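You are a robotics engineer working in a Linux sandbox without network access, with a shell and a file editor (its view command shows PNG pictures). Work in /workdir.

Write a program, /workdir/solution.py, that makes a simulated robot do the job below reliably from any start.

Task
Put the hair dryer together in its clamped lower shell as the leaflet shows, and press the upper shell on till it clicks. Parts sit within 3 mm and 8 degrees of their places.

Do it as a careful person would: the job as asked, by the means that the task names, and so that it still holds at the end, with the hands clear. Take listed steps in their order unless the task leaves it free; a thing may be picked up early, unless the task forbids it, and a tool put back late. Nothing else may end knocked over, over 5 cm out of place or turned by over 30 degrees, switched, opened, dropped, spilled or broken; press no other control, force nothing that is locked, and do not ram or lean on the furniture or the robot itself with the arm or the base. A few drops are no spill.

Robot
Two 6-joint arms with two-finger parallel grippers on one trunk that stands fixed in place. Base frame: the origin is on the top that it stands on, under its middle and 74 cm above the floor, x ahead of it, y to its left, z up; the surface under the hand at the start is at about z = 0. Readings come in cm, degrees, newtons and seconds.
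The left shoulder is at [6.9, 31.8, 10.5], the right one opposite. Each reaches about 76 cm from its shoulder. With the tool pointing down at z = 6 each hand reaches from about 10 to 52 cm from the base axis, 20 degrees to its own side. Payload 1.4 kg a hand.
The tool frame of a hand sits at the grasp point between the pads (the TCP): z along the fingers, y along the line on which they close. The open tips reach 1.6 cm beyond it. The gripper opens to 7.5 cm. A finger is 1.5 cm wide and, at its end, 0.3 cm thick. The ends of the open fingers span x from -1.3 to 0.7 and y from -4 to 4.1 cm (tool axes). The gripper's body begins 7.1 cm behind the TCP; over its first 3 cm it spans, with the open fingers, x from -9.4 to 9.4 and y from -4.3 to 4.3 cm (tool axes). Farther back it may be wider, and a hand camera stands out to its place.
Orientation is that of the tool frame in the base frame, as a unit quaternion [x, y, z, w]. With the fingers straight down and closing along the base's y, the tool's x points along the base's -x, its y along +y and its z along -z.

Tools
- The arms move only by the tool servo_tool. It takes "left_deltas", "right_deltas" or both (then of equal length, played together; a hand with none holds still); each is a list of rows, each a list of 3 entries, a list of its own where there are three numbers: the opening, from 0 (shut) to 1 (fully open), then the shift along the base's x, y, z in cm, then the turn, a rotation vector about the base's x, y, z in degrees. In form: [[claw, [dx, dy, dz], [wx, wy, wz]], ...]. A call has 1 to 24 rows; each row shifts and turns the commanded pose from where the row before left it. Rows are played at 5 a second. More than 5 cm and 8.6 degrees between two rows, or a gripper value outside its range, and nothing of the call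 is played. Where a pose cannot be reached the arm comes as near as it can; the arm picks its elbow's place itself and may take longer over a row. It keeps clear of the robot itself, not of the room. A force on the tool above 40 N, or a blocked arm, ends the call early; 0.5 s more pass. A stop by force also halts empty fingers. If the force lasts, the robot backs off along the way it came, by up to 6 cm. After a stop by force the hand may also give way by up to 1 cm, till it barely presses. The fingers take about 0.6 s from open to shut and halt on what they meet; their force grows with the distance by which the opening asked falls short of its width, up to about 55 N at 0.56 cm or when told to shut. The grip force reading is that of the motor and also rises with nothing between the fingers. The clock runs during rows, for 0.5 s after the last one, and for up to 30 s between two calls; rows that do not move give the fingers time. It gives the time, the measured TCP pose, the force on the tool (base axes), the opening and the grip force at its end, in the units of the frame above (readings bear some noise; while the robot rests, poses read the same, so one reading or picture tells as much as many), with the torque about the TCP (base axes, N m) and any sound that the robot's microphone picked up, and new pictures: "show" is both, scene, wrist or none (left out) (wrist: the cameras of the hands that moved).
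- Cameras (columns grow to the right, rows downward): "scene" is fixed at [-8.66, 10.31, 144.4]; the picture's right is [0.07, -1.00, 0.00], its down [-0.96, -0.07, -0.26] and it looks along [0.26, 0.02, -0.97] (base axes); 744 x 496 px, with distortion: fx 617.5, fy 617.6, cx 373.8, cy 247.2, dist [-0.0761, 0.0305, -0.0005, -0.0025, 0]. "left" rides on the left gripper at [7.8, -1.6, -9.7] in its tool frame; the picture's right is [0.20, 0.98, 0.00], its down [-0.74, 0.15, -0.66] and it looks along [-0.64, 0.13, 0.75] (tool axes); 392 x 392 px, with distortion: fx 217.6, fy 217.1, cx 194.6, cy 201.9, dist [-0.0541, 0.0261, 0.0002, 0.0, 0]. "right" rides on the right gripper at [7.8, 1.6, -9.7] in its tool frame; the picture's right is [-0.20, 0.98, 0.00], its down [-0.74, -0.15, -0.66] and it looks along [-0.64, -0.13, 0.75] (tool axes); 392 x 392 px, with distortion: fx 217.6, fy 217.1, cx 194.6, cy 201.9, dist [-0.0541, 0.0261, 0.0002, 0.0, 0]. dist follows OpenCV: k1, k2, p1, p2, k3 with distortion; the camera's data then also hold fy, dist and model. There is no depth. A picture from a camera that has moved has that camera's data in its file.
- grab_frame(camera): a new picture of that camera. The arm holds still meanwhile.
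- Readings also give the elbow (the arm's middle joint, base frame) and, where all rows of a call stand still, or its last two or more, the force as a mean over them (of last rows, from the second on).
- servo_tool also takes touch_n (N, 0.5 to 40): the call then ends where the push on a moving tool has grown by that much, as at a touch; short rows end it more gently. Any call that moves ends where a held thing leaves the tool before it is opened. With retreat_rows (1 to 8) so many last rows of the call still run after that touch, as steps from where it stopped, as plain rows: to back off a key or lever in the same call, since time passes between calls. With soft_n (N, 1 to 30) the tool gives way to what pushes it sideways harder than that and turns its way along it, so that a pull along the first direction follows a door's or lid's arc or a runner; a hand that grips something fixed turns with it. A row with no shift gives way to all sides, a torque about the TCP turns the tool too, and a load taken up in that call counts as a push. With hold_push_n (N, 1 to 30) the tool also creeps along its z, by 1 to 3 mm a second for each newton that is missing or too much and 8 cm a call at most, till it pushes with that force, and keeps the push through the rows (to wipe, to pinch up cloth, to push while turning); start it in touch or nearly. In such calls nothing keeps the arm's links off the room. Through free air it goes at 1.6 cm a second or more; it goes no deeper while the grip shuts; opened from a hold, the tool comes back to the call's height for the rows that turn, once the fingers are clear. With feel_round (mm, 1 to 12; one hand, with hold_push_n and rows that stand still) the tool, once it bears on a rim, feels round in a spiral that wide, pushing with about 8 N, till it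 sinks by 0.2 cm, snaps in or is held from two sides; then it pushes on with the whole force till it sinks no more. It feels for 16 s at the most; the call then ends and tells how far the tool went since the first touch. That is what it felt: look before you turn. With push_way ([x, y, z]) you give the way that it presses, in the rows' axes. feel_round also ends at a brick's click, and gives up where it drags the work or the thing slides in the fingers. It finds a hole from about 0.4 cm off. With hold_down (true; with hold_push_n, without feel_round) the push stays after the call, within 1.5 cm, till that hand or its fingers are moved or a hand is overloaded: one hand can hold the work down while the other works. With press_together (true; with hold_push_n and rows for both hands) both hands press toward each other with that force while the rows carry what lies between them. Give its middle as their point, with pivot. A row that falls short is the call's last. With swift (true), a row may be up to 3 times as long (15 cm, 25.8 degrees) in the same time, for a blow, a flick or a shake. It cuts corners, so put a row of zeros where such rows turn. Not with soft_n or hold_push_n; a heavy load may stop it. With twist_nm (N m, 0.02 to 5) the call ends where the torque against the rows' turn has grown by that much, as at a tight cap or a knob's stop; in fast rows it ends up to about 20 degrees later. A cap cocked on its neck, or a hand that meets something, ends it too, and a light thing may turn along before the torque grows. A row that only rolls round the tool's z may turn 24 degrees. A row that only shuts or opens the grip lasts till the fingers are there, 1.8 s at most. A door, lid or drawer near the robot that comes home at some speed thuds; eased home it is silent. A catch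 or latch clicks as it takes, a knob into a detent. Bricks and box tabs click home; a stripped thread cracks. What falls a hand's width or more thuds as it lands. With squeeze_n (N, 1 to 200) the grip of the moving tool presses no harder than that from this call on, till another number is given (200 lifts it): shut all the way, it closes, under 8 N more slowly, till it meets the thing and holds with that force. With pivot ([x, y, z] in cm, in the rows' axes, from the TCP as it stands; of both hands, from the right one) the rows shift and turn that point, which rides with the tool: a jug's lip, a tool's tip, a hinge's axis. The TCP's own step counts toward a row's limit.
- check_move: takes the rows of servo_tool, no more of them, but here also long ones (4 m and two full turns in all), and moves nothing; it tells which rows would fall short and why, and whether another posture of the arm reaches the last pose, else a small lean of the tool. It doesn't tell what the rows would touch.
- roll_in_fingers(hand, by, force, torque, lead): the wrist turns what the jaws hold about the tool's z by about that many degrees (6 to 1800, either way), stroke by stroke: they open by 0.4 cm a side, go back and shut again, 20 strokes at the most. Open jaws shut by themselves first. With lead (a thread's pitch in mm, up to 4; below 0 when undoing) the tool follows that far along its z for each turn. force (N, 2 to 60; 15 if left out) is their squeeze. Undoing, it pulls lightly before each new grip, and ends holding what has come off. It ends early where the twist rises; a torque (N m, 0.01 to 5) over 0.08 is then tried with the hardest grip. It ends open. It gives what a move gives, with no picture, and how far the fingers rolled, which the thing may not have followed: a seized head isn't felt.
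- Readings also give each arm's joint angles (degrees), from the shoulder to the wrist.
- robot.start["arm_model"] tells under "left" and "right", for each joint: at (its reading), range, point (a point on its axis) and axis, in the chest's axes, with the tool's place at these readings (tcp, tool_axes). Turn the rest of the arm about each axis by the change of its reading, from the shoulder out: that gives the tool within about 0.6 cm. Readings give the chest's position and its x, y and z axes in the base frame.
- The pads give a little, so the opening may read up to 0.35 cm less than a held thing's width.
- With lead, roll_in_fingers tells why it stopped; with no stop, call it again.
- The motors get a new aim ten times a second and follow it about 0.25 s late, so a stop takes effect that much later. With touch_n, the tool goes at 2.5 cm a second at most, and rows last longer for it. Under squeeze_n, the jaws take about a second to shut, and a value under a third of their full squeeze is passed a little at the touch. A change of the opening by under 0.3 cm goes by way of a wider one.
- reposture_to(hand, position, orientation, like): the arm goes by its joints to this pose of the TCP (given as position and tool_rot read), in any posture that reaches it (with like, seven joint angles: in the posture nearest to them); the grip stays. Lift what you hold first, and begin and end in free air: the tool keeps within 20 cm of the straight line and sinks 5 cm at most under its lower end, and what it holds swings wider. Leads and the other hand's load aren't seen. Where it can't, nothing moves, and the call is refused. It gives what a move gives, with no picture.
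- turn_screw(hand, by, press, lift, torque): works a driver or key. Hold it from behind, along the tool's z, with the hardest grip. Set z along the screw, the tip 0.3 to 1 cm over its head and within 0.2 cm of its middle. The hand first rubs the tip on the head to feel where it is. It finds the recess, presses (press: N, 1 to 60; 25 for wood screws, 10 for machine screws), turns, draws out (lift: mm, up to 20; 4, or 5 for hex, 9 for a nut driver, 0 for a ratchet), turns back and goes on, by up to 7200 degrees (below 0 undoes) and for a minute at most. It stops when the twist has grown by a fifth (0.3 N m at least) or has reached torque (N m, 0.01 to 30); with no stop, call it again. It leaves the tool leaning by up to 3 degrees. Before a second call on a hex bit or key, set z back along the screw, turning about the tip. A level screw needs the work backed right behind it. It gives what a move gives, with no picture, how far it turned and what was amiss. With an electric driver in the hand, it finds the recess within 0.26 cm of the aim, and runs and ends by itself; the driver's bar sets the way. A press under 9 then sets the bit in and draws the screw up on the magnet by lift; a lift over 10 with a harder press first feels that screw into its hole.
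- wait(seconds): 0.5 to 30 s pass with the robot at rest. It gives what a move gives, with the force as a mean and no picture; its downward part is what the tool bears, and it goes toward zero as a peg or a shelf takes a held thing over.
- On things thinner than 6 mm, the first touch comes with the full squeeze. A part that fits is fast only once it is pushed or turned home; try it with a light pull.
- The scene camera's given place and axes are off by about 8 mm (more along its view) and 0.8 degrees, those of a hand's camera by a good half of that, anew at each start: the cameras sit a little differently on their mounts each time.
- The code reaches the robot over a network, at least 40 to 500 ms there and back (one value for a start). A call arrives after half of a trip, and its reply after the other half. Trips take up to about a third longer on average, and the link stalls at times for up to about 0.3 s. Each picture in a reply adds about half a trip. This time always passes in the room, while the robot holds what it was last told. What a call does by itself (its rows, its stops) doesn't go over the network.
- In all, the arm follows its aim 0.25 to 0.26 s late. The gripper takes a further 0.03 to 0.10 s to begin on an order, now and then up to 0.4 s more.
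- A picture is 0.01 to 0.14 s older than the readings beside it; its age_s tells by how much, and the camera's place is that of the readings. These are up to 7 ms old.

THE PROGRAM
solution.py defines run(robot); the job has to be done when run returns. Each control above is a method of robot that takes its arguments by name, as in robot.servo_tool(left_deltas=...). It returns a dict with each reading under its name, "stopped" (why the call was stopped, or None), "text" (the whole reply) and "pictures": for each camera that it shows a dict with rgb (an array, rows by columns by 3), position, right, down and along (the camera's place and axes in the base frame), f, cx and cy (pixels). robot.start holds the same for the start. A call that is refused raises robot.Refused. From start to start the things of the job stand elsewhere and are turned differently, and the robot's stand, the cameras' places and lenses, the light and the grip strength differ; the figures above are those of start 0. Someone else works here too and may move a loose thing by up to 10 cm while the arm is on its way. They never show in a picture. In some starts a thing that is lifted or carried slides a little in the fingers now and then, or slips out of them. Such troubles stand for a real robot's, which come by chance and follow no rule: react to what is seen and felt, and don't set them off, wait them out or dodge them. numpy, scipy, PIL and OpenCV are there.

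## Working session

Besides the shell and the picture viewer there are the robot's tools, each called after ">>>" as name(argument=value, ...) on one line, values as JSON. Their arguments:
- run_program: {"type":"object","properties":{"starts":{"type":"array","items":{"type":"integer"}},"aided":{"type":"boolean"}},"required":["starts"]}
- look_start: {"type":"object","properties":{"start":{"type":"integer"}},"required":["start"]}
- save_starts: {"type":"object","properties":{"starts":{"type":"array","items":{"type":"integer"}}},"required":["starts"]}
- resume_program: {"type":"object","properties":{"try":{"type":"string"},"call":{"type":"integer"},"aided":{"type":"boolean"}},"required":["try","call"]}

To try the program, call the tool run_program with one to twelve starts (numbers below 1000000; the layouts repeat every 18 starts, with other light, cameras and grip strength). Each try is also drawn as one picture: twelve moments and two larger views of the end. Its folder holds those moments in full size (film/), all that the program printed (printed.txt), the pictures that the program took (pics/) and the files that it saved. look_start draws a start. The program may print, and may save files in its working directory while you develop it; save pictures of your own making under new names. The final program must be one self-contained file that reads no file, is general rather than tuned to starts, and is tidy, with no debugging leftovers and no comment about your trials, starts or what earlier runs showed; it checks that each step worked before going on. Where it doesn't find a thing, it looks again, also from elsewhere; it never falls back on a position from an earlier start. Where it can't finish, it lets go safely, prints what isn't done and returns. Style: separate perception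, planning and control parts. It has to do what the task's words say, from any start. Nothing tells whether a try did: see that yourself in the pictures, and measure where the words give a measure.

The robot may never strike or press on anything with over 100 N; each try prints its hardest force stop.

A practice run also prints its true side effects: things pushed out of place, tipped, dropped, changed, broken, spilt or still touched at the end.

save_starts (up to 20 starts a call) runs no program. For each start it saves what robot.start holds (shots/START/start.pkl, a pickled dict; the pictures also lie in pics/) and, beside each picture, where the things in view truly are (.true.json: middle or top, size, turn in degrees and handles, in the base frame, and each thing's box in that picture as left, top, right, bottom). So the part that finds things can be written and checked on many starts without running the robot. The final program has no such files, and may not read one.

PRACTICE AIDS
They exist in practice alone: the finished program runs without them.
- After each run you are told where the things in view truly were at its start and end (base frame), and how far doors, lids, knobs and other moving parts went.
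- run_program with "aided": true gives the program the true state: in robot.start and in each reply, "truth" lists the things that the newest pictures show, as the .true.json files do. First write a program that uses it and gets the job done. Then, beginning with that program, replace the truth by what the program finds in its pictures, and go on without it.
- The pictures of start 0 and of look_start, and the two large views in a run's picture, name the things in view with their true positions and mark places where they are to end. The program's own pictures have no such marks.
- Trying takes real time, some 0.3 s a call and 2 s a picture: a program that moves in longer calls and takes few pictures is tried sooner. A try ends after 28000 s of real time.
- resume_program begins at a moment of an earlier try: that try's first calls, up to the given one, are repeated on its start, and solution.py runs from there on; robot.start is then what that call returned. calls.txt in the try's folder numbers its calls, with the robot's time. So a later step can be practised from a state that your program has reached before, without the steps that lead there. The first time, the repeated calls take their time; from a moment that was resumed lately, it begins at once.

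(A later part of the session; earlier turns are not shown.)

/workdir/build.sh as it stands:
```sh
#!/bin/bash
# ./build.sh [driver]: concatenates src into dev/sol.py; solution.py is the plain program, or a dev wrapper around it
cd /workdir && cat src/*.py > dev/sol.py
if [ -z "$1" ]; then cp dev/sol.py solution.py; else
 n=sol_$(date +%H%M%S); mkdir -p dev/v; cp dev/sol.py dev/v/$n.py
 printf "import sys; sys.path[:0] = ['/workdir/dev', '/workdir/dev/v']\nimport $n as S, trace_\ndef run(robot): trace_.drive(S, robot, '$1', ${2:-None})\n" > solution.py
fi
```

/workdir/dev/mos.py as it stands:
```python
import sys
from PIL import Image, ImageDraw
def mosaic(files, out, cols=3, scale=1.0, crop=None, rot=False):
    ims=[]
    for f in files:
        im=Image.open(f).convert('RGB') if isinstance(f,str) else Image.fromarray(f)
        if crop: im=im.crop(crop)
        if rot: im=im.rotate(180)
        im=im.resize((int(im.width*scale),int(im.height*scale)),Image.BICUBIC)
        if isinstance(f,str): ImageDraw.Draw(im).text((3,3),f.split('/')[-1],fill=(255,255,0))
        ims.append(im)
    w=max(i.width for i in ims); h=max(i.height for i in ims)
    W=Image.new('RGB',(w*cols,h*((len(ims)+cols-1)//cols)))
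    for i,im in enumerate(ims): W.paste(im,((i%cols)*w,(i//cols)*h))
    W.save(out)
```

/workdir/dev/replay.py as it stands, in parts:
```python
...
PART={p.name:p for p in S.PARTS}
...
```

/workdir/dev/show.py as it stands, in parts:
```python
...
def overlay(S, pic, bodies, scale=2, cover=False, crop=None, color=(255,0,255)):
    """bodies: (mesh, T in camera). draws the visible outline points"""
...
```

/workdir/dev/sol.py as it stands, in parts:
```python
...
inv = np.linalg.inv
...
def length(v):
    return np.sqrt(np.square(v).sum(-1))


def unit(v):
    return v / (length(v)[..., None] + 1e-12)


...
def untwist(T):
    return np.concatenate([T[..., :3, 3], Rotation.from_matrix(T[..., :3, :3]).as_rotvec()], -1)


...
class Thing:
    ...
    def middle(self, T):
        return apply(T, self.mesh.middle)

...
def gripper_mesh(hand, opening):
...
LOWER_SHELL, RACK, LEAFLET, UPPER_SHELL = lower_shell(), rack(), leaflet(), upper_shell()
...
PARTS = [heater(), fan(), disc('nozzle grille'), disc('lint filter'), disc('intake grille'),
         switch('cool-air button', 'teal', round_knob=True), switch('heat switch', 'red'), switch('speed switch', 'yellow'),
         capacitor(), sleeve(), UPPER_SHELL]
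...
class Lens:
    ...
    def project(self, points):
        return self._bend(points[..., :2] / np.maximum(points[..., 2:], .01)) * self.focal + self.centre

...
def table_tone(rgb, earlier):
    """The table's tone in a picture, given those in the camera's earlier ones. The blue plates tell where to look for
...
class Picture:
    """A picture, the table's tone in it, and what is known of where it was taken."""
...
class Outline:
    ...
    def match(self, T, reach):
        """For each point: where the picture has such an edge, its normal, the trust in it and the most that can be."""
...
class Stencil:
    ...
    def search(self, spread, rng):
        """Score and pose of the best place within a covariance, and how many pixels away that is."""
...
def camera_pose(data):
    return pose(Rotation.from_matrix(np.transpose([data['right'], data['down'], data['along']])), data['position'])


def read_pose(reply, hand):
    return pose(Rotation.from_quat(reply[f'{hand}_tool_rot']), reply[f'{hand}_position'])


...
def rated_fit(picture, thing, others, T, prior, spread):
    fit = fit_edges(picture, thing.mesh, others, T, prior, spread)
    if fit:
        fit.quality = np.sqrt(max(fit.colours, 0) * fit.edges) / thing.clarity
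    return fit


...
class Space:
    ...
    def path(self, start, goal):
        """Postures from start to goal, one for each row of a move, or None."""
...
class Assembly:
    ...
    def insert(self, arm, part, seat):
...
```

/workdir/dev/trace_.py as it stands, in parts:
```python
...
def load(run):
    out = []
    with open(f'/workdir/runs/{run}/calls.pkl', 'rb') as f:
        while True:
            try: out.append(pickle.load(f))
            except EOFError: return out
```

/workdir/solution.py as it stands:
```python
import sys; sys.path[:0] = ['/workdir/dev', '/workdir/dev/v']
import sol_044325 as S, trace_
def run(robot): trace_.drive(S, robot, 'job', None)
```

```bash
cd /workdir && cat dev/lg.py dev/ins.py dev/tv.py tmp/t1.py tmp/v2.py dev/replay.py; ls runs | tail -30
```

```text
# lg.py RUN FIRST LAST [regex to keep] : compact view of a run's log
import sys,re
run,a,b=sys.argv[1],int(sys.argv[2]),int(sys.argv[3]); keep=sys.argv[4] if len(sys.argv)>4 else '.'
for l in open(f'/workdir/runs/{run}/log.txt'):
    m=re.match(r'\[(\d+)\]',l)
    if m and a<=int(m[1])<=b and re.search(keep,l):
        l=re.sub(r"'size': \[.*?\], |'name': '.*?', |, 'box'.*",'',l); l=re.sub(r'\s+',' ',l).replace('[ ','[').replace(' ]',']'); l=re.sub(r'(?<![\d])0\.(\d)',r'.\1',l); print(l[:200])
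# ins.py RUNPREFIX: insertion statistics
import sys,re,glob,collections,numpy as np
np.set_printoptions(precision=2,suppress=True,linewidth=200)
D=collections.defaultdict(list)
for f in sorted(sum((glob.glob(f'/workdir/runs/{p}*/log.txt') for p in sys.argv[1:]),[])):
    s=re.search(r'start(\d+)',f)[1]; cur=None
    for l in open(f):
        if m:=re.search(r'INSERT (\w+) (.*) t ',l): cur=dict(s=s+m[1][0].upper(),w=0,block=None,last=None,end='?'); D[m[2]].append(cur)
        elif re.search('PICK|PUT_DOWN|PRESS|FIND',l): cur=None
        elif cur and (m:=re.search(r'(lower|wriggle)() \[(.*?)\]',l)):
            v=np.array(m[3].split(),float)
            if m[1]=='wriggle':
                cur['w']+=1
                if cur['block'] is None: cur['block']=cur['last']
            cur['last']=v
        elif cur and 'IN PLACE' in l: cur['end']=re.search(r'(True|False) \[.*?\]',l)[0]
        elif cur and 'SETBACK' in l: cur['end']+=' '+l.split('SETBACK')[1].strip()[-22:]
for k,v in D.items():
    ok=[c for c in v if not c['w'] and c['end'].startswith('True')]
    print(k,len(v),'clean',len(ok),'end',np.mean([c['last'][:3] for c in ok],0) if ok else '','sd',np.std([c['last'][:3] for c in ok],0) if ok else '')
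    for c in v:
        if c not in ok if False else (c['w'] or not c['end'].startswith('True')): print('    ',c['s'],'w',c['w'],'block',None if c['block'] is None else c['block'][[0,1,2,5]],'end',None if c['last'] is None else c['last'][[0,1,2,5]],re.sub(r'\s+',' ',c['end']))
# tv.py RUN FIRST LAST [name filter]: overlays of the tracked things
import sys,pickle; sys.path.insert(0,'/workdir/dev')
from replay import *
run,a,b=sys.argv[1],int(sys.argv[2]),int(sys.argv[3]); flt=sys.argv[4] if len(sys.argv)>4 else ''; zoom=len(sys.argv)>5
C=trace_.load(run); TH={t.name:t for t in S.PARTS+[S.RACK,S.LEAFLET,S.LOWER_SHELL]}; by={}
with open(f'/workdir/runs/{run}/tracks.pkl','rb') as f:
    while True:
        try: n,cam,name,T0,T1,q=pickle.load(f)
        except EOFError: break
        if a<=n<=b: by.setdefault((n,cam),{})[name]=(T1,q)
ims=[]
for n in range(a,min(b+1,len(C))):
  for cam,data in C[n][2].get('pictures',{}).items():
    d=by.get((n,cam),{}); sel=[k for k in d if flt in k]
    if flt and not sel: continue
    pic=S.Picture(cam,data,np.zeros(3)); pic.pose=np.eye(4); bodies=[(TH[k].mesh,T) for k,(T,q) in d.items()]
    if zoom:
        th=TH[sel[0]]; P=th.middle(d[sel[0]][0]); r=min(190,pic.lens.focal[0]*max(th.mesh.radius,2.6)/P[2]*1.3); im=overlay(S,pic,bodies,int(np.ceil(200/r)),crop=(pic.lens.project(P),r))
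        im=cv2.resize(im,(400,400),interpolation=cv2.INTER_AREA)
    else: im=cv2.resize(overlay(S,pic,bodies,1),(480,480) if cam!='scene' else (480,320))
    ims.append(label(im,f'{n} '+' '.join('%s:%s'%(k[:5],'%.2f'%q if q else 'X') for k,(T,q) in d.items())))
mosaic(ims[:8],'/workdir/tmp/a.png',cols=min(4,len(ims)))
# t1.py RUN name hand n...: truth of a part at some calls
import sys; sys.path.insert(0,'/workdir/dev')
import trace_
C=trace_.load(sys.argv[1]); h=sys.argv[3]
for n in map(int,sys.argv[4:]):
    name,kw,r=C[n]; print(n,r.get(h+'_position'),[(t['centre'],t['yaw'],t['tilt']) for t in r.get('truth',[]) if sys.argv[2] in t['name']])
# v2.py RUN x0 y0 x1 y1 n1 n2 ...: zoomed crops
import sys; sys.path.insert(0,'dev')
from replay import *
C=trace_.load(sys.argv[1]); x0,y0,x1,y1=map(int,sys.argv[2:6]); ims=[]
for n in map(int,sys.argv[6:]):
    for cam,d in C[n][2]['pictures'].items(): ims.append(label(cv2.resize(d['rgb'][y0:y1,x0:x1],(400,int(400*(y1-y0)/(x1-x0))),interpolation=cv2.INTER_CUBIC),f'{n}'))
mosaic(ims,'/workdir/tmp/a.png',cols=min(4,len(ims)))
import sys,re; sys.path.insert(0,'/workdir/dev')
import sol as S, numpy as np, trace_
from mos import mosaic
from show import *
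np.set_printoptions(precision=2, suppress=True, linewidth=190)
NAMES={'upper shell':'upper dryer shell'}
PART={p.name:p for p in S.PARTS}
def yaw(T): return np.degrees(np.arctan2(T[1,0]-T[0,1],T[0,0]+T[1,1]))
def replay(run):
    """world, survey pictures, close views {call: (part name, picture)}, truth"""
    C=trace_.load(run); w=S.World(C[0][2]); truth={}
    tags={int(m[1]):m[2] for m in re.finditer(r'VIEW (\d+) \w+ (.*?) \d\.\d',open(f'/workdir/runs/{run}/printed.txt').read())}
    views={}
    for n,(name,kw,r) in enumerate(C):
        for t in r.get('truth',[]): truth[t['name']]=t
        if 'left_position' in r: w.read(r)
        for cam,p in r.get('pictures',{}).items():
            pic=w.picture(cam,p); pic.n=n
            if n in tags: views[n]=(tags[n],pic); continue
            if cam!='scene': pic.ok=w.calibrate(pic)
            if cam=='scene' or n: w.survey.append(pic)
    return w,views,truth
011_start12
012_start1
012_start12
013_start0
013_start10
013_start14
013_start2
013_start4
013_start7
014_start19
014_start22
014_start26
014_start30
014_start31
014_start32
014_start33
014_start34
014_start35
014_start41
015_start9
016_start16
016_start21
016_start24
016_start26
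016_start27
016_start29
016_start30
016_start32
016_start33
016_start35
```

```bash
cd /workdir && python dev/ins.py 016 014 013 | grep -A14 -E "^cord sleeve"; for r in 016_start21 016_start24 016_start35; do echo $r; python dev/lg.py $r 0 9999 "sleeve" | cut -c1-190| head -14; done
```

```text
016_start21
[17] track 3 cord sleeve FAIL at [42.33 -45.25 1.2] y4 err [.93 -.35 -0.] y0 (t0) 
[17] recognise cord sleeve [17, 15, 13, 10, 8, 5, 3] q.96 at [42.33 -45.25 1.2] y4 err [.93 -.35 -0.] y0 (t0) 1s 
[745] FIND cord sleeve t None 
[748] recognise cord sleeve [748] q1.08 at [41.76 -45.45 1.18] y4 err [.36 -.55 -.02] y-0 (t0) 1s 
[750] track 750 cord sleeve q1.11 c.90 e.92 n58 d[-.11 .01 -.03 -.13 .13 -.1] at [41.73 -45.46 1.18] y4 err [.33 -.56 -.02] y-0 (t0) 
[750] recognise cord sleeve [748, 750] q1.10 at [41.73 -45.46 1.18] y4 err [.33 -.56 -.02] y-0 (t0) 1s 
[750] ROUTE cord sleeve right lean10 w2.2 to [25. 9.] 1.1 (0s) 
[750] PICK right cord sleeve t None 
[757] track 757 cord sleeve q1.10 c.95 e.85 n87 d[-.09 .21 -.12 -.01 .16 .27] at [41.7 -45.36 1.17] y4 err [.3 -.46 -.03] y0 (t0) 
[759] track 759 cord sleeve q1.07 c.97 e.79 n94 d[-.02 .05 -.08 -.05 .13 .03] at [41.71 -45.35 1.16] y4 err [.31 -.45 -.04] y0 (t0) 
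[769] track 769 cord sleeve q1.03 c.96 e.74 n76 d[.01 -.04 -.03 -.28 .39 .16] at [41.41 -45.31 3.65] y4 err [.31 -.31 -.25] y0 (t1) loc [.08 -.04 -.17 .22 .3 -.18] 
[769] ROUTE cord sleeve right lean10 w2.2 to [25. 9.] .6 (0s) 
[769] INSERT right cord sleeve t None 
[772] track 772 cord sleeve q.93 c.95 e.61 n74 d[.03 -.01 -.03 .03 -.32 .01] at [24.81 9.06 9.05] y0 err [.91 .06 .05] y0 (t1) loc [.07 -.05 -.13 .19 -.05 -.19] 
016_start24
[18] recognise cord sleeve [18, 15, 13, 10, 7, 5, 3] q1.03 at [16.11 -29.02 1.2] y-163 err [.31 -.02 -0.] y0 (t0) 1s 
[748] FIND cord sleeve t None 
[751] recognise cord sleeve [751] q1.16 at [16.36 -29.28 1.2] y-161 err [.56 -.28 -0.] y2 (t0) 1s 
[753] recognise cord sleeve [751, 753] q1.04 at [16.2 -29.13 1.2] y-162 err [.4 -.13 -0.] y1 (t0) 1s 
[753] ROUTE cord sleeve right lean40 w2.2 to [25. 0.] > left lean0 w2.2 to [24. 20.] 8.2 (1s) 
[753] PICK right cord sleeve t None 
[756] track 756 cord sleeve q1.04 c.93 e.78 n46 d[.07 -.04 .03 -.03 .26 .47] at [16.22 -29.17 1.2] y-162 err [.42 -.17 -0.] y1 (t0) 
[760] track 760 cord sleeve q1.07 c.94 e.82 n53 d[.02 .03 -.01 .13 .07 .13] at [16.22 -29.15 1.19] y-162 err [.42 -.15 -.01] y1 (t0) 
[764] track 764 cord sleeve q1.07 c.94 e.82 n55 d[.03 -.04 .03 -.47 .38 .04] at [16.01 -29.31 4.31] y-162 err [.41 -.21 .01] y1 (t0) loc [-.09 -.04 -.07 .26 .15 .19] 
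[764] ROUTE cord sleeve right lean40 w2.2 to [25. 0.] > left lean0 w2.2 to [24. 20.] 2.8 (0s) 
[764] PUT_DOWN right cord sleeve t None 
[767] track 767 cord sleeve q1.16 c.96 e.94 n76 d[-0. .01 -.04 .04 .06 .07] at [25.21 .03 5.14] y-0 err [.01 .53 -.26] y1 (t1) loc [-.11 -.05 -.04 .34 .09 .16] 
[786] track 786 cord sleeve q1.12 c.94 e.90 n65 d[0. -.2 -.09 -.24 .28 -.1] at [25.15 -.13 1.09] y0 err [.05 .27 -.11] y1 (t0) 
[786] ROUTE cord sleeve left lean0 w2.2 to [24. 20.] .2 (0s) 
016_start35
[19] track 6 cord sleeve q.93 c.66 e.88 n29 d[.01 .25 -.59 .66 .04 .14] at [23.17 -21.72 1.19] y-123 err [.17 -.72 -.01] y-1 (t0) 
[19] recognise cord sleeve [19, 17, 14, 11, 8, 6, 3] q.97 at [23.17 -21.72 1.19] y-123 err [.17 -.72 -.01] y-1 (t0) 1s 
[386] FIND cord sleeve t None 
[389] recognise cord sleeve [389] q1.08 at [22.97 -21.44 1.19] y-122 err [-.03 -.44 -.01] y-0 (t0) 0s 
[391] track 391 cord sleeve q1.13 c.93 e.93 n65 d[-.01 -.25 .15 -.47 .06 -.15] at [23.24 -21.44 1.2] y-122 err [.24 -.44 0.] y-0 (t0) 
[391] recognise cord sleeve [389, 391] q1.10 at [23.24 -21.44 1.2] y-122 err [.24 -.44 0.] y-0 (t0) 1s 
[391] ROUTE cord sleeve right lean0 w2.2 to [25. -0.] > left lean0 w2.2 to [25. 19.] 2.3 (0s) 
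[391] PICK right cord sleeve t None 
[395] track 395 cord sleeve q1.06 c.92 e.82 n72 d[.29 .53 .18 .47 -.54 -.09] at [23.05 -21.16 1.21] y-122 err [.05 -.16 .01] y-0 (t0) 
[398] track 398 cord sleeve q.96 c.93 e.67 n75 d[.11 .12 .03 .07 -.17 -.07] at [23.01 -21.13 1.2] y-122 err [.01 -.13 0.] y-0 (t0) 
[402] track 402 cord sleeve q1.02 c.95 e.74 n74 d[.09 .09 .01 -.14 -.06 .09] at [22.68 -21.17 4.06] y-122 err [.08 -.07 -.04] y1 (t2) loc [-.12 -.02 -.16 .12 .06 -.08] 
[402] ROUTE cord sleeve right lean0 w2.2 to [25. -0.] > left lean0 w2.2 to [25. 19.] 2.2 (0s) 
[402] PUT_DOWN right cord sleeve t None 
[404] track 404 cord sleeve q1.06 c.95 e.79 n74 d[.02 .01 -.04 .15 -.22 .03] at [25.1 .2 5.22] y-150 err [.3 .1 -.08] y0 (t1) loc [-.14 -.03 -.12 .09 -.2 -.11] Traceback (most recent call last):
  File "/workdir/dev/ins.py", line 20, in <module>
    print(k,len(v),'clean',len(ok),'end',np.mean([c['last'][:3] for c in ok],0) if ok else '','sd',np.std([c['last'][:3] for c in ok],0) if ok else '')
                                                  ~~~~~~~~~^^^^
TypeError: 'NoneType' object is not subscriptable
```

```bash
cd /workdir && cat > tmp/sl.py <<'E'
# sl.py PART RUN...: compact story of a part's insertions
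import sys,re,glob
part=sys.argv[1]
for f in sorted(sum((glob.glob(f'/workdir/runs/{p}*/log.txt') for p in sys.argv[2:]),[])):
    on=False; out=[]; last=None
    for l in open(f):
        l=re.sub(r'\s+',' ',l).replace('[ ','[').replace(' ]',']'); l=re.sub(r'(?<![\d])0\.(\d)',r'.\1',l)
        if re.search('INSERT \w+ '+part,l): on=True; out.append(l[:14])
        elif re.search('PICK|PUT_DOWN|PRESS|FIND|INSERT|CHECK',l): on=False
        elif on:
            m=re.search(r'(lower|wriggle) \[(\S+ \S+ \S+)',l)
            if m:
                if m[1]=='wriggle' and last: out.append('  low '+last)
                last=m[2]
            else:
                if last and ('track' in l or 'opening' in l): out.append('  end '+last); last=None
                if m:=re.search(r'track (\d+) '+part+r' (q\S+|FAIL).*? (err .*)',l): out.append('  %s %s %s'%m.groups())
                if m:=re.search(r'(opening \w+ \S+ -> \S+)|(IN PLACE.*?\])|SETBACK.*',l): out.append('  '+m[0])
    print(f.split('/')[3],*out,sep='\n')
E
python tmp/sl.py "cord sleeve" 016 | cut -c1-130
```

```text
016_start16
016_start21
[769] INSERT r
  772 q.93 err [.91 .06 .05] y0 (t1) loc [.07 -.05 -.13 .19 -.05 -.19] 
  779 q.85 err [.94 .04 -.03] y-0 (t0) loc [.07 -.05 -.12 .14 -.2 -.21] 
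  low -.02 .04 .96
  low -.03 .04 1.01
  low -.04 -.08 1.1
  end .13 .06 .11
  opening right 2.70 -> 2.7
  815 q1.04 err [.84 0. -.02] y0 (t0) 
  IN PLACE? cord sleeve True [.02 .02 -.07]
016_start24
[807] INSERT l
  809 q.97 err [-.2 .57 -.28] y1 (t1) loc [.19 .07 -.13 -.39 .26 .3] 
  816 q.92 err [-.24 .51 -.29] y1 (t1) loc [.19 .07 -.13 -.37 .36 .31] 
  low -.02 .01 .83
  low -.01 -.03 .8
  low .02 -.03 .8
  end -.1 .03 .8
  862 q.95 err [-.34 .57 -.34] y1 (t1) loc [.2 .07 -.14 -.36 .69 .28] 
  low .02 -.04 .82
  low -.04 -.05 .78
  low -0. .04 .77
  end .21 -.01 -.04
  898 q.95 err [-.35 .53 -.28] y1 (t1) loc [.21 .07 -.17 -.35 1.06 .26] 
  low -.03 .04 .85
  low -.02 .01 .81
  low .02 -.05 .82
  end .14 -.05 0.
  opening left 2.70 -> 2.5
  opening left 2.45 -> 2.23
  932 q.96 err [-.53 .51 -.04] y1 (t0) 
  IN PLACE? cord sleeve True [.05 .06 -.08]
016_start26
016_start27
016_start29
[489] INSERT l
  491 q1.02 err [-.77 .38 -.06] y2 (t1) loc [-.18 .05 -.22 -.3 -.82 .31] 
  498 q1.08 err [-.81 .39 -.07] y2 (t1) loc [-.19 .06 -.21 -.34 -.83 .29] 
  end .07 -.06 .14
  opening left 2.70 -> 2.72
  515 q1.09 err [-.96 .28 .12] y2 (t0) 
  IN PLACE? cord sleeve True [-.08 -.03 .04]
016_start30
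[460] INSERT l
  463 q1.01 err [.65 .39 -.31] y-0 (t2) loc [-0. .05 -.29 -.37 -2.44 .25] 
  471 q.91 err [.66 .34 -.26] y0 (t1) loc [.01 .05 -.3 -.32 -2.38 .24] 
  low -.01 .03 .84
  low .05 .02 .8
  low .08 -.03 .81
  end -.14 .03 .81
  520 q.94 err [.68 .38 -.31] y0 (t2) loc [.01 .05 -.31 -.29 -1.75 .22] 
  low 0. -.03 .86
  low .07 -.04 .84
  low -.1 .04 .81
  end .25 -.12 .17
  557 q.94 err [.69 .33 -.33] y0 (t1) loc [.01 .05 -.32 -.27 -1.65 .21] 
  low .05 -.05 .84
  low -.02 .01 .84
  low .03 -.06 .83
  SETBACK the cord sleeve did not go in 
[595] INSERT l
  end .21 .11 .16
  597 q.96 err [.67 .34 -.31] y0 (t3) loc [.01 .05 -.32 -.24 -1.41 .19] 
  605 q.90 err [.65 .34 -.33] y0 (t1) loc [.01 .05 -.33 -.21 -1.36 .18] 
  low .04 .01 .86
  low .05 -.05 .84
  low .03 -.04 .86
  end -.09 .21 .84
  658 q.88 err [.64 .33 -.25] y0 (t1) loc [.03 .05 -.35 -.16 -.78 .17] 
  low .03 -.03 .88
  low -.01 .01 .87
  low .2 -.1 .22
  end .18 -.1 .22
  695 q.94 err [.64 .37 -.22] y0 (t0) loc [.03 .05 -.36 -.13 -1.21 .17] 
  low .06 -.01 .87
  low .07 -.03 .89
  low -.07 -0. .88
  end .17 .1 .19
  opening left 2.70 -> 2.47
  opening left 2.42 -> 2.47
  738 FAIL err [8.3 -.27 4.48] y80 (t90) 
  738 FAIL err [8.3 -.27 4.48] y80 (t90) 
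  SETBACK the cord sleeve does not sit right 
[757] INSERT l
  759 q.92 err [.43 .26 -.15] y-89 (t90) loc [-.05 -0. .15 .08 -2.35 .16] 
  766 q.90 err [.42 .32 -.16] y84 (t90) loc [-.06 -0. .16 .09 -2.34 .16] 
  low 0. -.02 .84
  low -.04 .01 .79
  low .11 -.01 .72
  end .04 -.09 -.27
  opening left 2.70 -> 2.52
  opening left 2.47 -> 2.36
  811 q1.03 err [.37 .21 -.02] y87 (t90) 
  IN PLACE? cord sleeve True [.06 .04 -.13]
016_start32
016_start33
[565] INSERT l
  567 q.95 err [-.28 .56 -.18] y1 (t1) loc [-.05 .04 -.1 -.21 -.2 .06] 
  575 q.94 err [-.3 .57 -.19] y1 (t1) loc [-.07 .05 -.09 -.24 -.23 .01] 
  low -.01 -.04 .95
  end .08 -.03 -.02
  opening left 2.70 -> 2.68
  594 q1.07 err [-.42 .58 -.05] y1 (t0) 
  IN PLACE? cord sleeve True [-0. -.04 -.08]
016_start35
[443] INSERT l
  446 q.95 err [.54 0. -.16] y-0 (t1) loc [-.13 .05 -.16 -.31 -.42 .29] 
  454 q.96 err [.49 .03 -.21] y-1 (t1) loc [-.13 .06 -.15 -.36 -.36 .22] 
  end .06 -.02 .12
  opening left 2.70 -> 2.72
  472 q1.03 err [.4 -.08 .02] y0 (t0) 
  IN PLACE? cord sleeve True [-.03 -.02 .02]/workdir/tmp/sl.py:8: SyntaxWarning: invalid escape sequence '\w'
  if re.search('INSERT \w+ '+part,l): on=True; out.append(l[:14])
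```

```bash
cd /workdir && cat > tmp/s10.py <<'E'
import sys,re,glob,collections,numpy as np
np.set_printoptions(precision=2,suppress=True,linewidth=200)
D=collections.defaultdict(list)
for f in sorted(sum((glob.glob(f'/workdir/runs/{p}*/log.txt') for p in sys.argv[1:]),[])):
    s=re.search(r'start(\d+)',f)[1]; cur=None
    for l in open(f):
        if m:=re.search(r'INSERT (\w+) (.*) t ',l): cur=m[2]; hand=m[1]; inh=None
        elif re.search('PICK|PUT_DOWN|PRESS|FIND',l): cur=None
        elif cur and (m:=re.search(r'track \d+ '+cur+r' q.*err \[(.*?)\](.*)',l)):
            v=np.array(m[1].split(),float)
            if 'loc' in m[2]: inh=v; loc=np.array(re.search(r'loc \[(.*?)\]',m[2])[1].split(),float)[[0,2,4]]
            elif inh is not None: aft=v
        elif cur and 'IN PLACE' in l and 'True' in l and inh is not None:
            off=np.array(re.search(r'True \[(.*?)\]',l)[1].split(),float)
            D[cur,hand].append(np.r_[inh-(aft-off),off,loc])
for k,v in D.items():
    v=np.array(v); print(k,len(v),'inhand err',np.median(v[:,:3],0),'sd',v[:,:3].std(0),'| after',np.median(v[:,3:6],0),'| loc',np.median(v[:,6:],0))
E
python tmp/s10.py 016 014
```

```text
(no output)
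```

```bash
cd /workdir && grep -m2 "IN PLACE" runs/016_start35/log.txt; grep -m3 -A3 "INSERT" runs/016_start35/log.txt | head -12; sed -i 's/err \\\[(.\*?)\\\](.\*)/err \\[(.*?)\\](.*)/' tmp/s10.py; sed -i "s/'PICK|PUT_DOWN|PRESS|FIND'/'PICK|PUT_DOWN|PRESS|FIND'/" tmp/s10.py; python tmp/s10.py 016
```

```text
[65] IN PLACE? heater coil True [ 0.02  0.08 -0.01] [0.08 0.76] truth {'name': 'heater coil', 'centre': [40.5, 27.7, 5.2], 'size': [5.4, 5.2, 5.2], 'yaw': -90.0, 'tilt': 1, 'foot_top_z': [2.5, 7.8]}
[105] IN PLACE? fan motor True [-0.09  0.01  0.18] [0.16 0.67] truth {'name': 'fan motor', 'centre': [40.5, 20.2, 5.2], 'size': [5.4, 7.2, 7.2], 'yaw': -90.0, 'tilt': 1, 'foot_top_z': [1.5, 8.8]}
[38] INSERT left heater coil  t None
[40]   track 40 lower shell q0.94 c0.80 e0.74 n1276 d[ 0.11  0.   -0.06 -0.03 -0.14 -0.19] 
[40]   track 40 rack q1.18 c0.98 e0.96 n415 d[ 0.01  0.04  0.   -0.04  0.15 -0.14] 
[40]   track 40 heater coil q0.96 c0.75 e0.44 n609 d[-0.01 -0.    0.01 -0.09  0.11  0.16] at [41.   26.99  8.45] y-1 err [ 0.7  -0.21  0.05] y0 (t4) loc [-0.17  0.01 -0.33  0.4   0.25 -0.82]
--
[80] INSERT left fan motor  t None
[82]   track 82 lower shell q1.02 c0.88 e0.79 n1076 d[-0.02  0.02 -0.05 -0.04  0.09 -0.01] 
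[82]   track 82 rack q1.17 c0.96 e0.96 n166 d[ 0.01 -0.01 -0.06 -0.06  0.05 -0.01] 
[82]   track 82 fan motor q1.18 c0.79 e0.81 n112 d[-0.01 -0.01  0.01 -0.11 -0.01 -0.12] at [41.07 19.73  8.21] y-1 err [ 0.57 -0.37  0.11] y-1 (t1) loc [ 0.04  0.   -0.01  0.21  0.    0.35]
--
[116] INSERT left nozzle grille  t None
[118]   track 118 lower shell q0.86 c0.77 e0.65 n487 d[-0.09  0.05 -0.07  0.07  0.15 -0.02] 
```

```bash
cd /workdir && sed -i "s/cur=m\[2\]; hand/cur=m[2].strip(); hand/" tmp/s10.py && python tmp/s10.py 016 014
```

```text
('heater coil', 'left') 18 inhand err [0.03 0.02 0.01] sd [0.09 0.08 0.11] | after [ 0.02 -0.01  0.01] | loc [-0.06 -0.1   0.36]
('fan motor', 'left') 17 inhand err [-0.05 -0.02  0.11] sd [0.04 0.09 0.06] | after [-0.07 -0.07  0.18] | loc [ 0.02 -0.08 -0.06]
('nozzle grille', 'left') 14 inhand err [ 0.06  0.11 -0.11] sd [0.07 0.03 0.11] | after [ 0.06  0.11 -0.08] | loc [-0.03 -0.07 -0.42]
('lint filter', 'left') 14 inhand err [ 0.03 -0.07  0.07] sd [0.05 0.05 0.08] | after [ 0.01 -0.06  0.01] | loc [-0.01 -0.05  0.15]
('intake grille', 'left') 13 inhand err [-0.01 -0.03  0.03] sd [0.07 0.09 0.1 ] | after [-0.06 -0.05  0.02] | loc [ 0.01 -0.07  0.28]
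('cool-air button', 'left') 10 inhand err [ 0.07  0.01 -0.19] sd [0.06 0.04 0.08] | after [ 0.01  0.01 -0.07] | loc [-0.01 -0.17 -1.04]
('heat switch', 'left') 10 inhand err [ 0.05 -0.01 -0.04] sd [0.18 0.03 0.06] | after [-0.01 -0.01  0.01] | loc [ 0.13 -0.14 -1.18]
('speed switch', 'left') 9 inhand err [ 0.07  0.   -0.06] sd [0.14 0.03 0.08] | after [-0.02 -0.01 -0.02] | loc [ 0.07 -0.11 -2.  ]
('capacitor', 'left') 9 inhand err [ 0.07  0.03 -0.11] sd [0.05 0.1  0.08] | after [ 0.05 -0.01 -0.12] | loc [ 0.04 -0.14 -1.97]
('cord sleeve', 'left') 87 inhand err [ 0.09  0.05 -0.17] sd [0.07 0.09 0.12] | after [ 0.    0.01 -0.03] | loc [-0.1   0.   -0.36]
('upper shell', 'left') 7 inhand err [0.07 0.   0.06] sd [0.04 0.04 0.05] | after [ 0.03 -0.02  0.09] | loc [-0.02 -0.13  0.12]
('cool-air button', 'right') 2 inhand err [-0.1   0.05 -0.18] sd [0.08 0.1  0.07] | after [0.01 0.04 0.  ] | loc [-0.04 -0.12  0.14]
('capacitor', 'right') 1 inhand err [-0.05  0.02 -0.05] sd [0. 0. 0.] | after [ 0.06 -0.03 -0.03] | loc [-0.14 -0.23 -0.91]
('upper shell', 'right') 2 inhand err [ 0.14 -0.02  0.  ] sd [0.02 0.05 0.07] | after [ 0.04 -0.02 -0.04] | loc [0.02 0.01 0.38]
('heat switch', 'right') 1 inhand err [ 0.1  -0.03 -0.07] sd [0. 0. 0.] | after [ 0.    0.06 -0.07] | loc [-0.09 -0.08 -0.27]
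('cord sleeve', 'right') 11 inhand err [ 0.13  0.06 -0.08] sd [0.03 0.06 0.08] | after [ 0.02  0.02 -0.06] | loc [ 0.07 -0.12 -0.2 ]
('speed switch', 'right') 1 inhand err [ 0.02  0.16 -0.15] sd [0. 0. 0.] | after [ 0.   -0.13  0.  ] | loc [-0.15 -0.29  1.01]
```

```bash
cd /workdir && ./build.sh job && cat > tmp/s11.py <<'E'
import sys,pickle; sys.path.insert(0,'/workdir/dev')
from replay import *
def tracks(run):
    out={}
    with open(f'/workdir/runs/{run}/tracks.pkl','rb') as f:
        while True:
            try: n,cam,name,T0,T1,q=pickle.load(f)
            except EOFError: return out
            out[n,name]=(cam,T0,T1,q)
ims=[]
for run,ns in (('016_start24',(809,816,932)),('016_start30',(463,471)),('016_start21',(779,815)),('016_start33',(575,594)),('016_start35',(454,472)),('016_start29',(498,515))):
    C=trace_.load(run); tr=tracks(run); part=PART['cord sleeve']
    tones={}
    for n,(nm,kw,r) in enumerate(C[:20]):
        for cam,d in r.get('pictures',{}).items(): tones.setdefault(cam,[]).append(S.table_tone(d['rgb'],tones.get(cam,[])))
    for n in ns:
        cam,T0,T1,q=tr[n,part.name]; d=C[n][2]['pictures'][cam]
        pic=S.Picture(cam,d,np.median(tones[cam],0)); pic.pose=S.camera_pose(d)
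        op=[r for _,_,r in C[:n] if cam+'_opening' in r][-1]; mount=S.inv(S.read_pose(op,cam))@pic.pose
        others=[(S.gripper_mesh(cam,op[cam+'_opening']),S.inv(mount))]+[(S.LOWER_SHELL.mesh,tr[n,'lower shell'][2])]
        fit=S.rated_fit(pic,part,others,T1,T1,np.diag(np.square([1,1,1,.1,.1,.1])))
        cov=S.inv(fit.information+np.diag([0,0,0,1,1,1])*1/np.radians(1)**2)
        los=S.unit(T1[:3,:3].T@T1[:3,3])
        print(run,n,'q%.2f'%fit.quality,'dist %.2f'%S.length(T1[:3,3]),'free fit moves',S.untwist(S.inv(T1)@fit.T)*[1,1,1,57,57,57],'los sd %.2f'%np.sqrt(los@cov[:3,:3]@los))
        if n in (816,471,779,454):
            P=part.middle(T1); r=pic.lens.focal[0]*3/P[2]
            ims.append(cv2.resize(overlay(S,pic,[(part.mesh,T1)],5,crop=(pic.lens.project(P),r)),(450,450),interpolation=cv2.INTER_AREA))
mosaic(ims,'/workdir/tmp/a.png',cols=4)
E
rm -f tmp/a.png; python tmp/s11.py
```

```text
016_start24 809 q0.94 dist 14.75 free fit moves [ 0.02  0.02 -0.04 -3.87 -0.5   0.07] los sd 0.12
016_start24 816 q0.97 dist 14.74 free fit moves [ 0.    0.03 -0.05 -1.38  0.59  0.44] los sd 0.13
016_start24 932 q1.02 dist 17.89 free fit moves [ 0.17  0.05 -0.31  1.79 -1.55  0.11] los sd 0.17
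016_start30 463 q0.93 dist 13.04 free fit moves [-0.03  0.01  0.03  1.88 -0.12  0.12] los sd 0.12
016_start30 471 q0.86 dist 13.03 free fit moves [-0.17 -0.01  0.04 -0.81  4.23  0.2 ] los sd 0.12
016_start21 779 q0.95 dist 13.86 free fit moves [ 0.07 -0.04 -0.14  3.02 -0.37 -0.1 ] los sd 0.14
016_start21 815 q1.11 dist 16.29 free fit moves [ 0.22 -0.04 -0.28 -1.43 -1.93  0.53] los sd 0.16
016_start33 575 q0.96 dist 14.83 free fit moves [ 0.08  0.06 -0.15  1.79 -0.01  1.23] los sd 0.14
016_start33 594 q1.10 dist 17.67 free fit moves [ 0.14  0.03 -0.26  0.56 -1.26 -0.47] los sd 0.16
016_start35 454 q0.90 dist 14.51 free fit moves [ 0.05  0.04 -0.04  2.   -1.05  0.7 ] los sd 0.13
016_start35 472 q1.09 dist 17.36 free fit moves [ 0.18  0.05 -0.32  0.51 -1.06 -1.08] los sd 0.15
016_start29 498 q1.05 dist 13.80 free fit moves [ 0.08  0.03 -0.09  3.2  -0.44  0.09] los sd 0.11
016_start29 515 q1.15 dist 16.78 free fit moves [ 0.19  0.04 -0.32 -0.07 -1.11 -0.02] los sd 0.14
```

View /workdir/tmp/a.png

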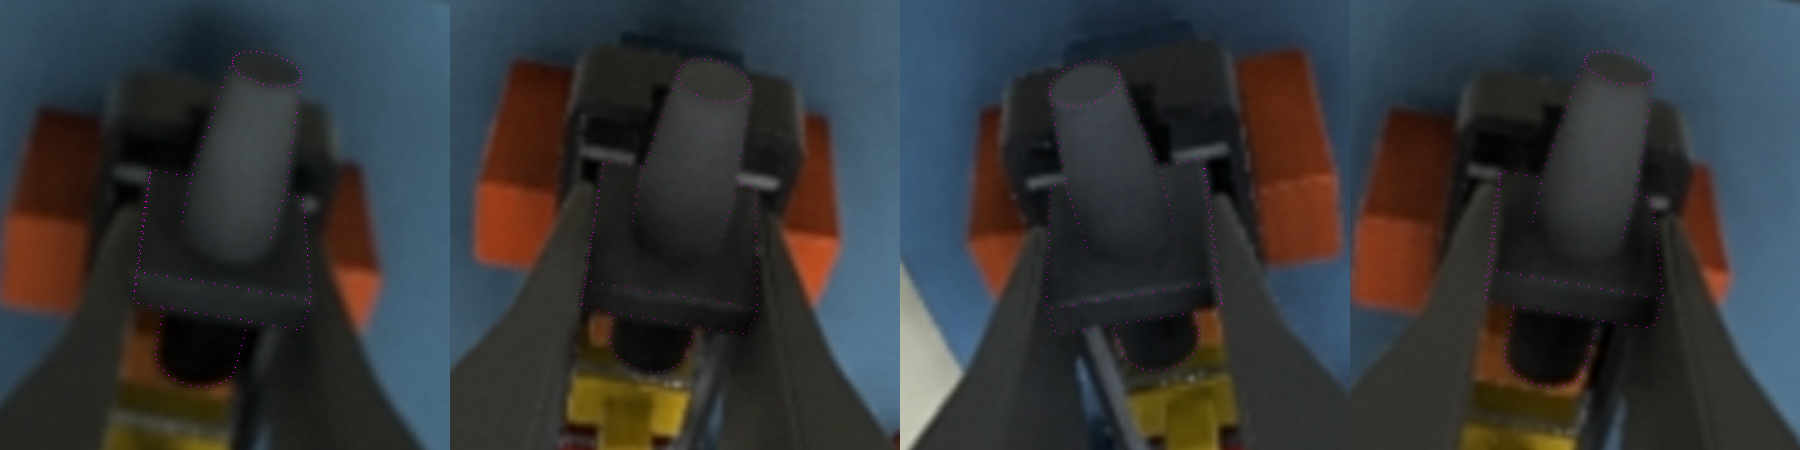

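```bash
cd /workdir && cat > tmp/s12.py <<'E'
import sys,pickle,glob,collections; sys.path.insert(0,'/workdir/dev')
from replay import *
def tracks(run):
    out={}
    with open(f'/workdir/runs/{run}/tracks.pkl','rb') as f:
        while True:
            try: n,cam,name,T0,T1,q=pickle.load(f)
            except EOFError: return out
            out[n,name]=(cam,T0,T1,q)
D=collections.defaultdict(list)
for run in sorted(r.split('/')[-1] for p in sys.argv[1:] for r in glob.glob(f'runs/{p}*')):
    C=trace_.load(run); tr=tracks(run); tones={}
    for n,(nm,kw,r) in enumerate(C[:20]):
        for cam,d in r.get('pictures',{}).items(): tones.setdefault(cam,[]).append(S.table_tone(d['rgb'],tones.get(cam,[])))
    for l in open(f'runs/{run}/log.txt'):
        if m:=re.match(r'\[(\d+)\] IN PLACE\? (.*) True',l):
            n,part=int(m[1]),PART[m[2]]
            if (n,part.name) not in tr or (n,'lower shell') not in tr or not tr[n,'lower shell'][3]: continue
            cam,T0,T1,q=tr[n,part.name]; d=C[n][2]['pictures'][cam]; F=tr[n,'lower shell'][2]
            pic=S.Picture(cam,d,np.median(tones[cam],0)); pic.pose=S.camera_pose(d)
            op=[r for _,_,r in C[:n] if cam+'_opening' in r][-1]; mount=S.inv(S.read_pose(op,cam))@pic.pose
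            others=[(S.gripper_mesh(cam,op[cam+'_opening']),S.inv(mount)),(S.LOWER_SHELL.mesh,F)]+[(p.mesh,F@p.seat) for p in S.PARTS[:S.PARTS.index(part)]]
            fit=S.rated_fit(pic,part,others,T1,T1,np.diag(np.square([1,1,1,.02,.02,.02])))
            if not fit: continue
            off=(S.inv(F)@fit.T-part.seat)[:3,3]; eye=S.inv(F)[:3,3]; los=part.seat[:3,3]-eye
            k=off[2]/los[2]
            D[part.name].append(np.r_[100*k,S.length(los),off,(off-k*los)[:2],fit.quality])
for k,v in D.items():
    v=np.array(v); print('%-16s'%k,len(v),'too far by %%: %.1f sd %.1f'%(np.median(v[:,0]),v[:,0].std()),'dist',np.median(v[:,1]).round(),'off',np.median(v[:,2:5],0),'xy at seat height',np.median(v[:,5:7],0),'sd',v[:,5:7].std(0),'q',np.percentile(v[:,7],[0,10,50]))
E
python tmp/s12.py 016 014
```

```text
heater coil      27 too far by %: -0.1 sd 0.8 dist 17.0 off [-0.01 -0.04  0.02] xy at seat height [ 0.   -0.05] sd [0.04 0.09] q [0.73 0.77 0.92]
fan motor        26 too far by %: -1.1 sd 0.7 dist 19.0 off [-0.07 -0.03  0.17] xy at seat height [ 0.03 -0.01] sd [0.03 0.07] q [0.65 1.1  1.25]
nozzle grille    22 too far by %: 2.8 sd 1.3 dist 18.0 off [ 0.4   0.22 -0.46] xy at seat height [0.11 0.14] sd [0.15 0.03] q [0.82 0.89 0.97]
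lint filter      23 too far by %: 0.8 sd 1.6 dist 19.0 off [ 0.07 -0.   -0.13] xy at seat height [-0.   -0.03] sd [0.13 0.11] q [0.41 0.94 1.13]
intake grille    22 too far by %: -0.8 sd 1.3 dist 19.0 off [-0.12 -0.06  0.14] xy at seat height [-0.07 -0.  ] sd [0.09 0.07] q [0.99 1.08 1.13]
cool-air button  21 too far by %: 0.1 sd 1.8 dist 17.0 off [-0.01 -0.01 -0.03] xy at seat height [-0.01  0.02] sd [0.06 0.04] q [0.65 0.76 0.97]
heat switch      20 too far by %: -1.6 sd 1.8 dist 17.0 off [-0.03 -0.01  0.25] xy at seat height [-0.02  0.  ] sd [0.07 0.05] q [0.64 0.72 0.98]
speed switch     19 too far by %: -0.5 sd 1.0 dist 17.0 off [-0.05 -0.04  0.08] xy at seat height [-0.02 -0.02] sd [0.09 0.05] q [0.63 0.85 1.01]
capacitor        19 too far by %: 0.1 sd 1.2 dist 17.0 off [-0.02  0.   -0.01] xy at seat height [-0.01  0.01] sd [0.05 0.03] q [0.83 0.94 1.02]
cord sleeve      18 too far by %: 1.8 sd 0.6 dist 18.0 off [ 0.08  0.   -0.27] xy at seat height [-0.02 -0.  ] sd [0.04 0.05] q [1.   1.03 1.09]
upper shell      9 too far by %: -0.2 sd 0.6 dist 22.0 off [ 0.03 -0.02  0.02] xy at seat height [ 0.05 -0.01] sd [0.1  0.03] q [0.91 0.92 0.98]
```

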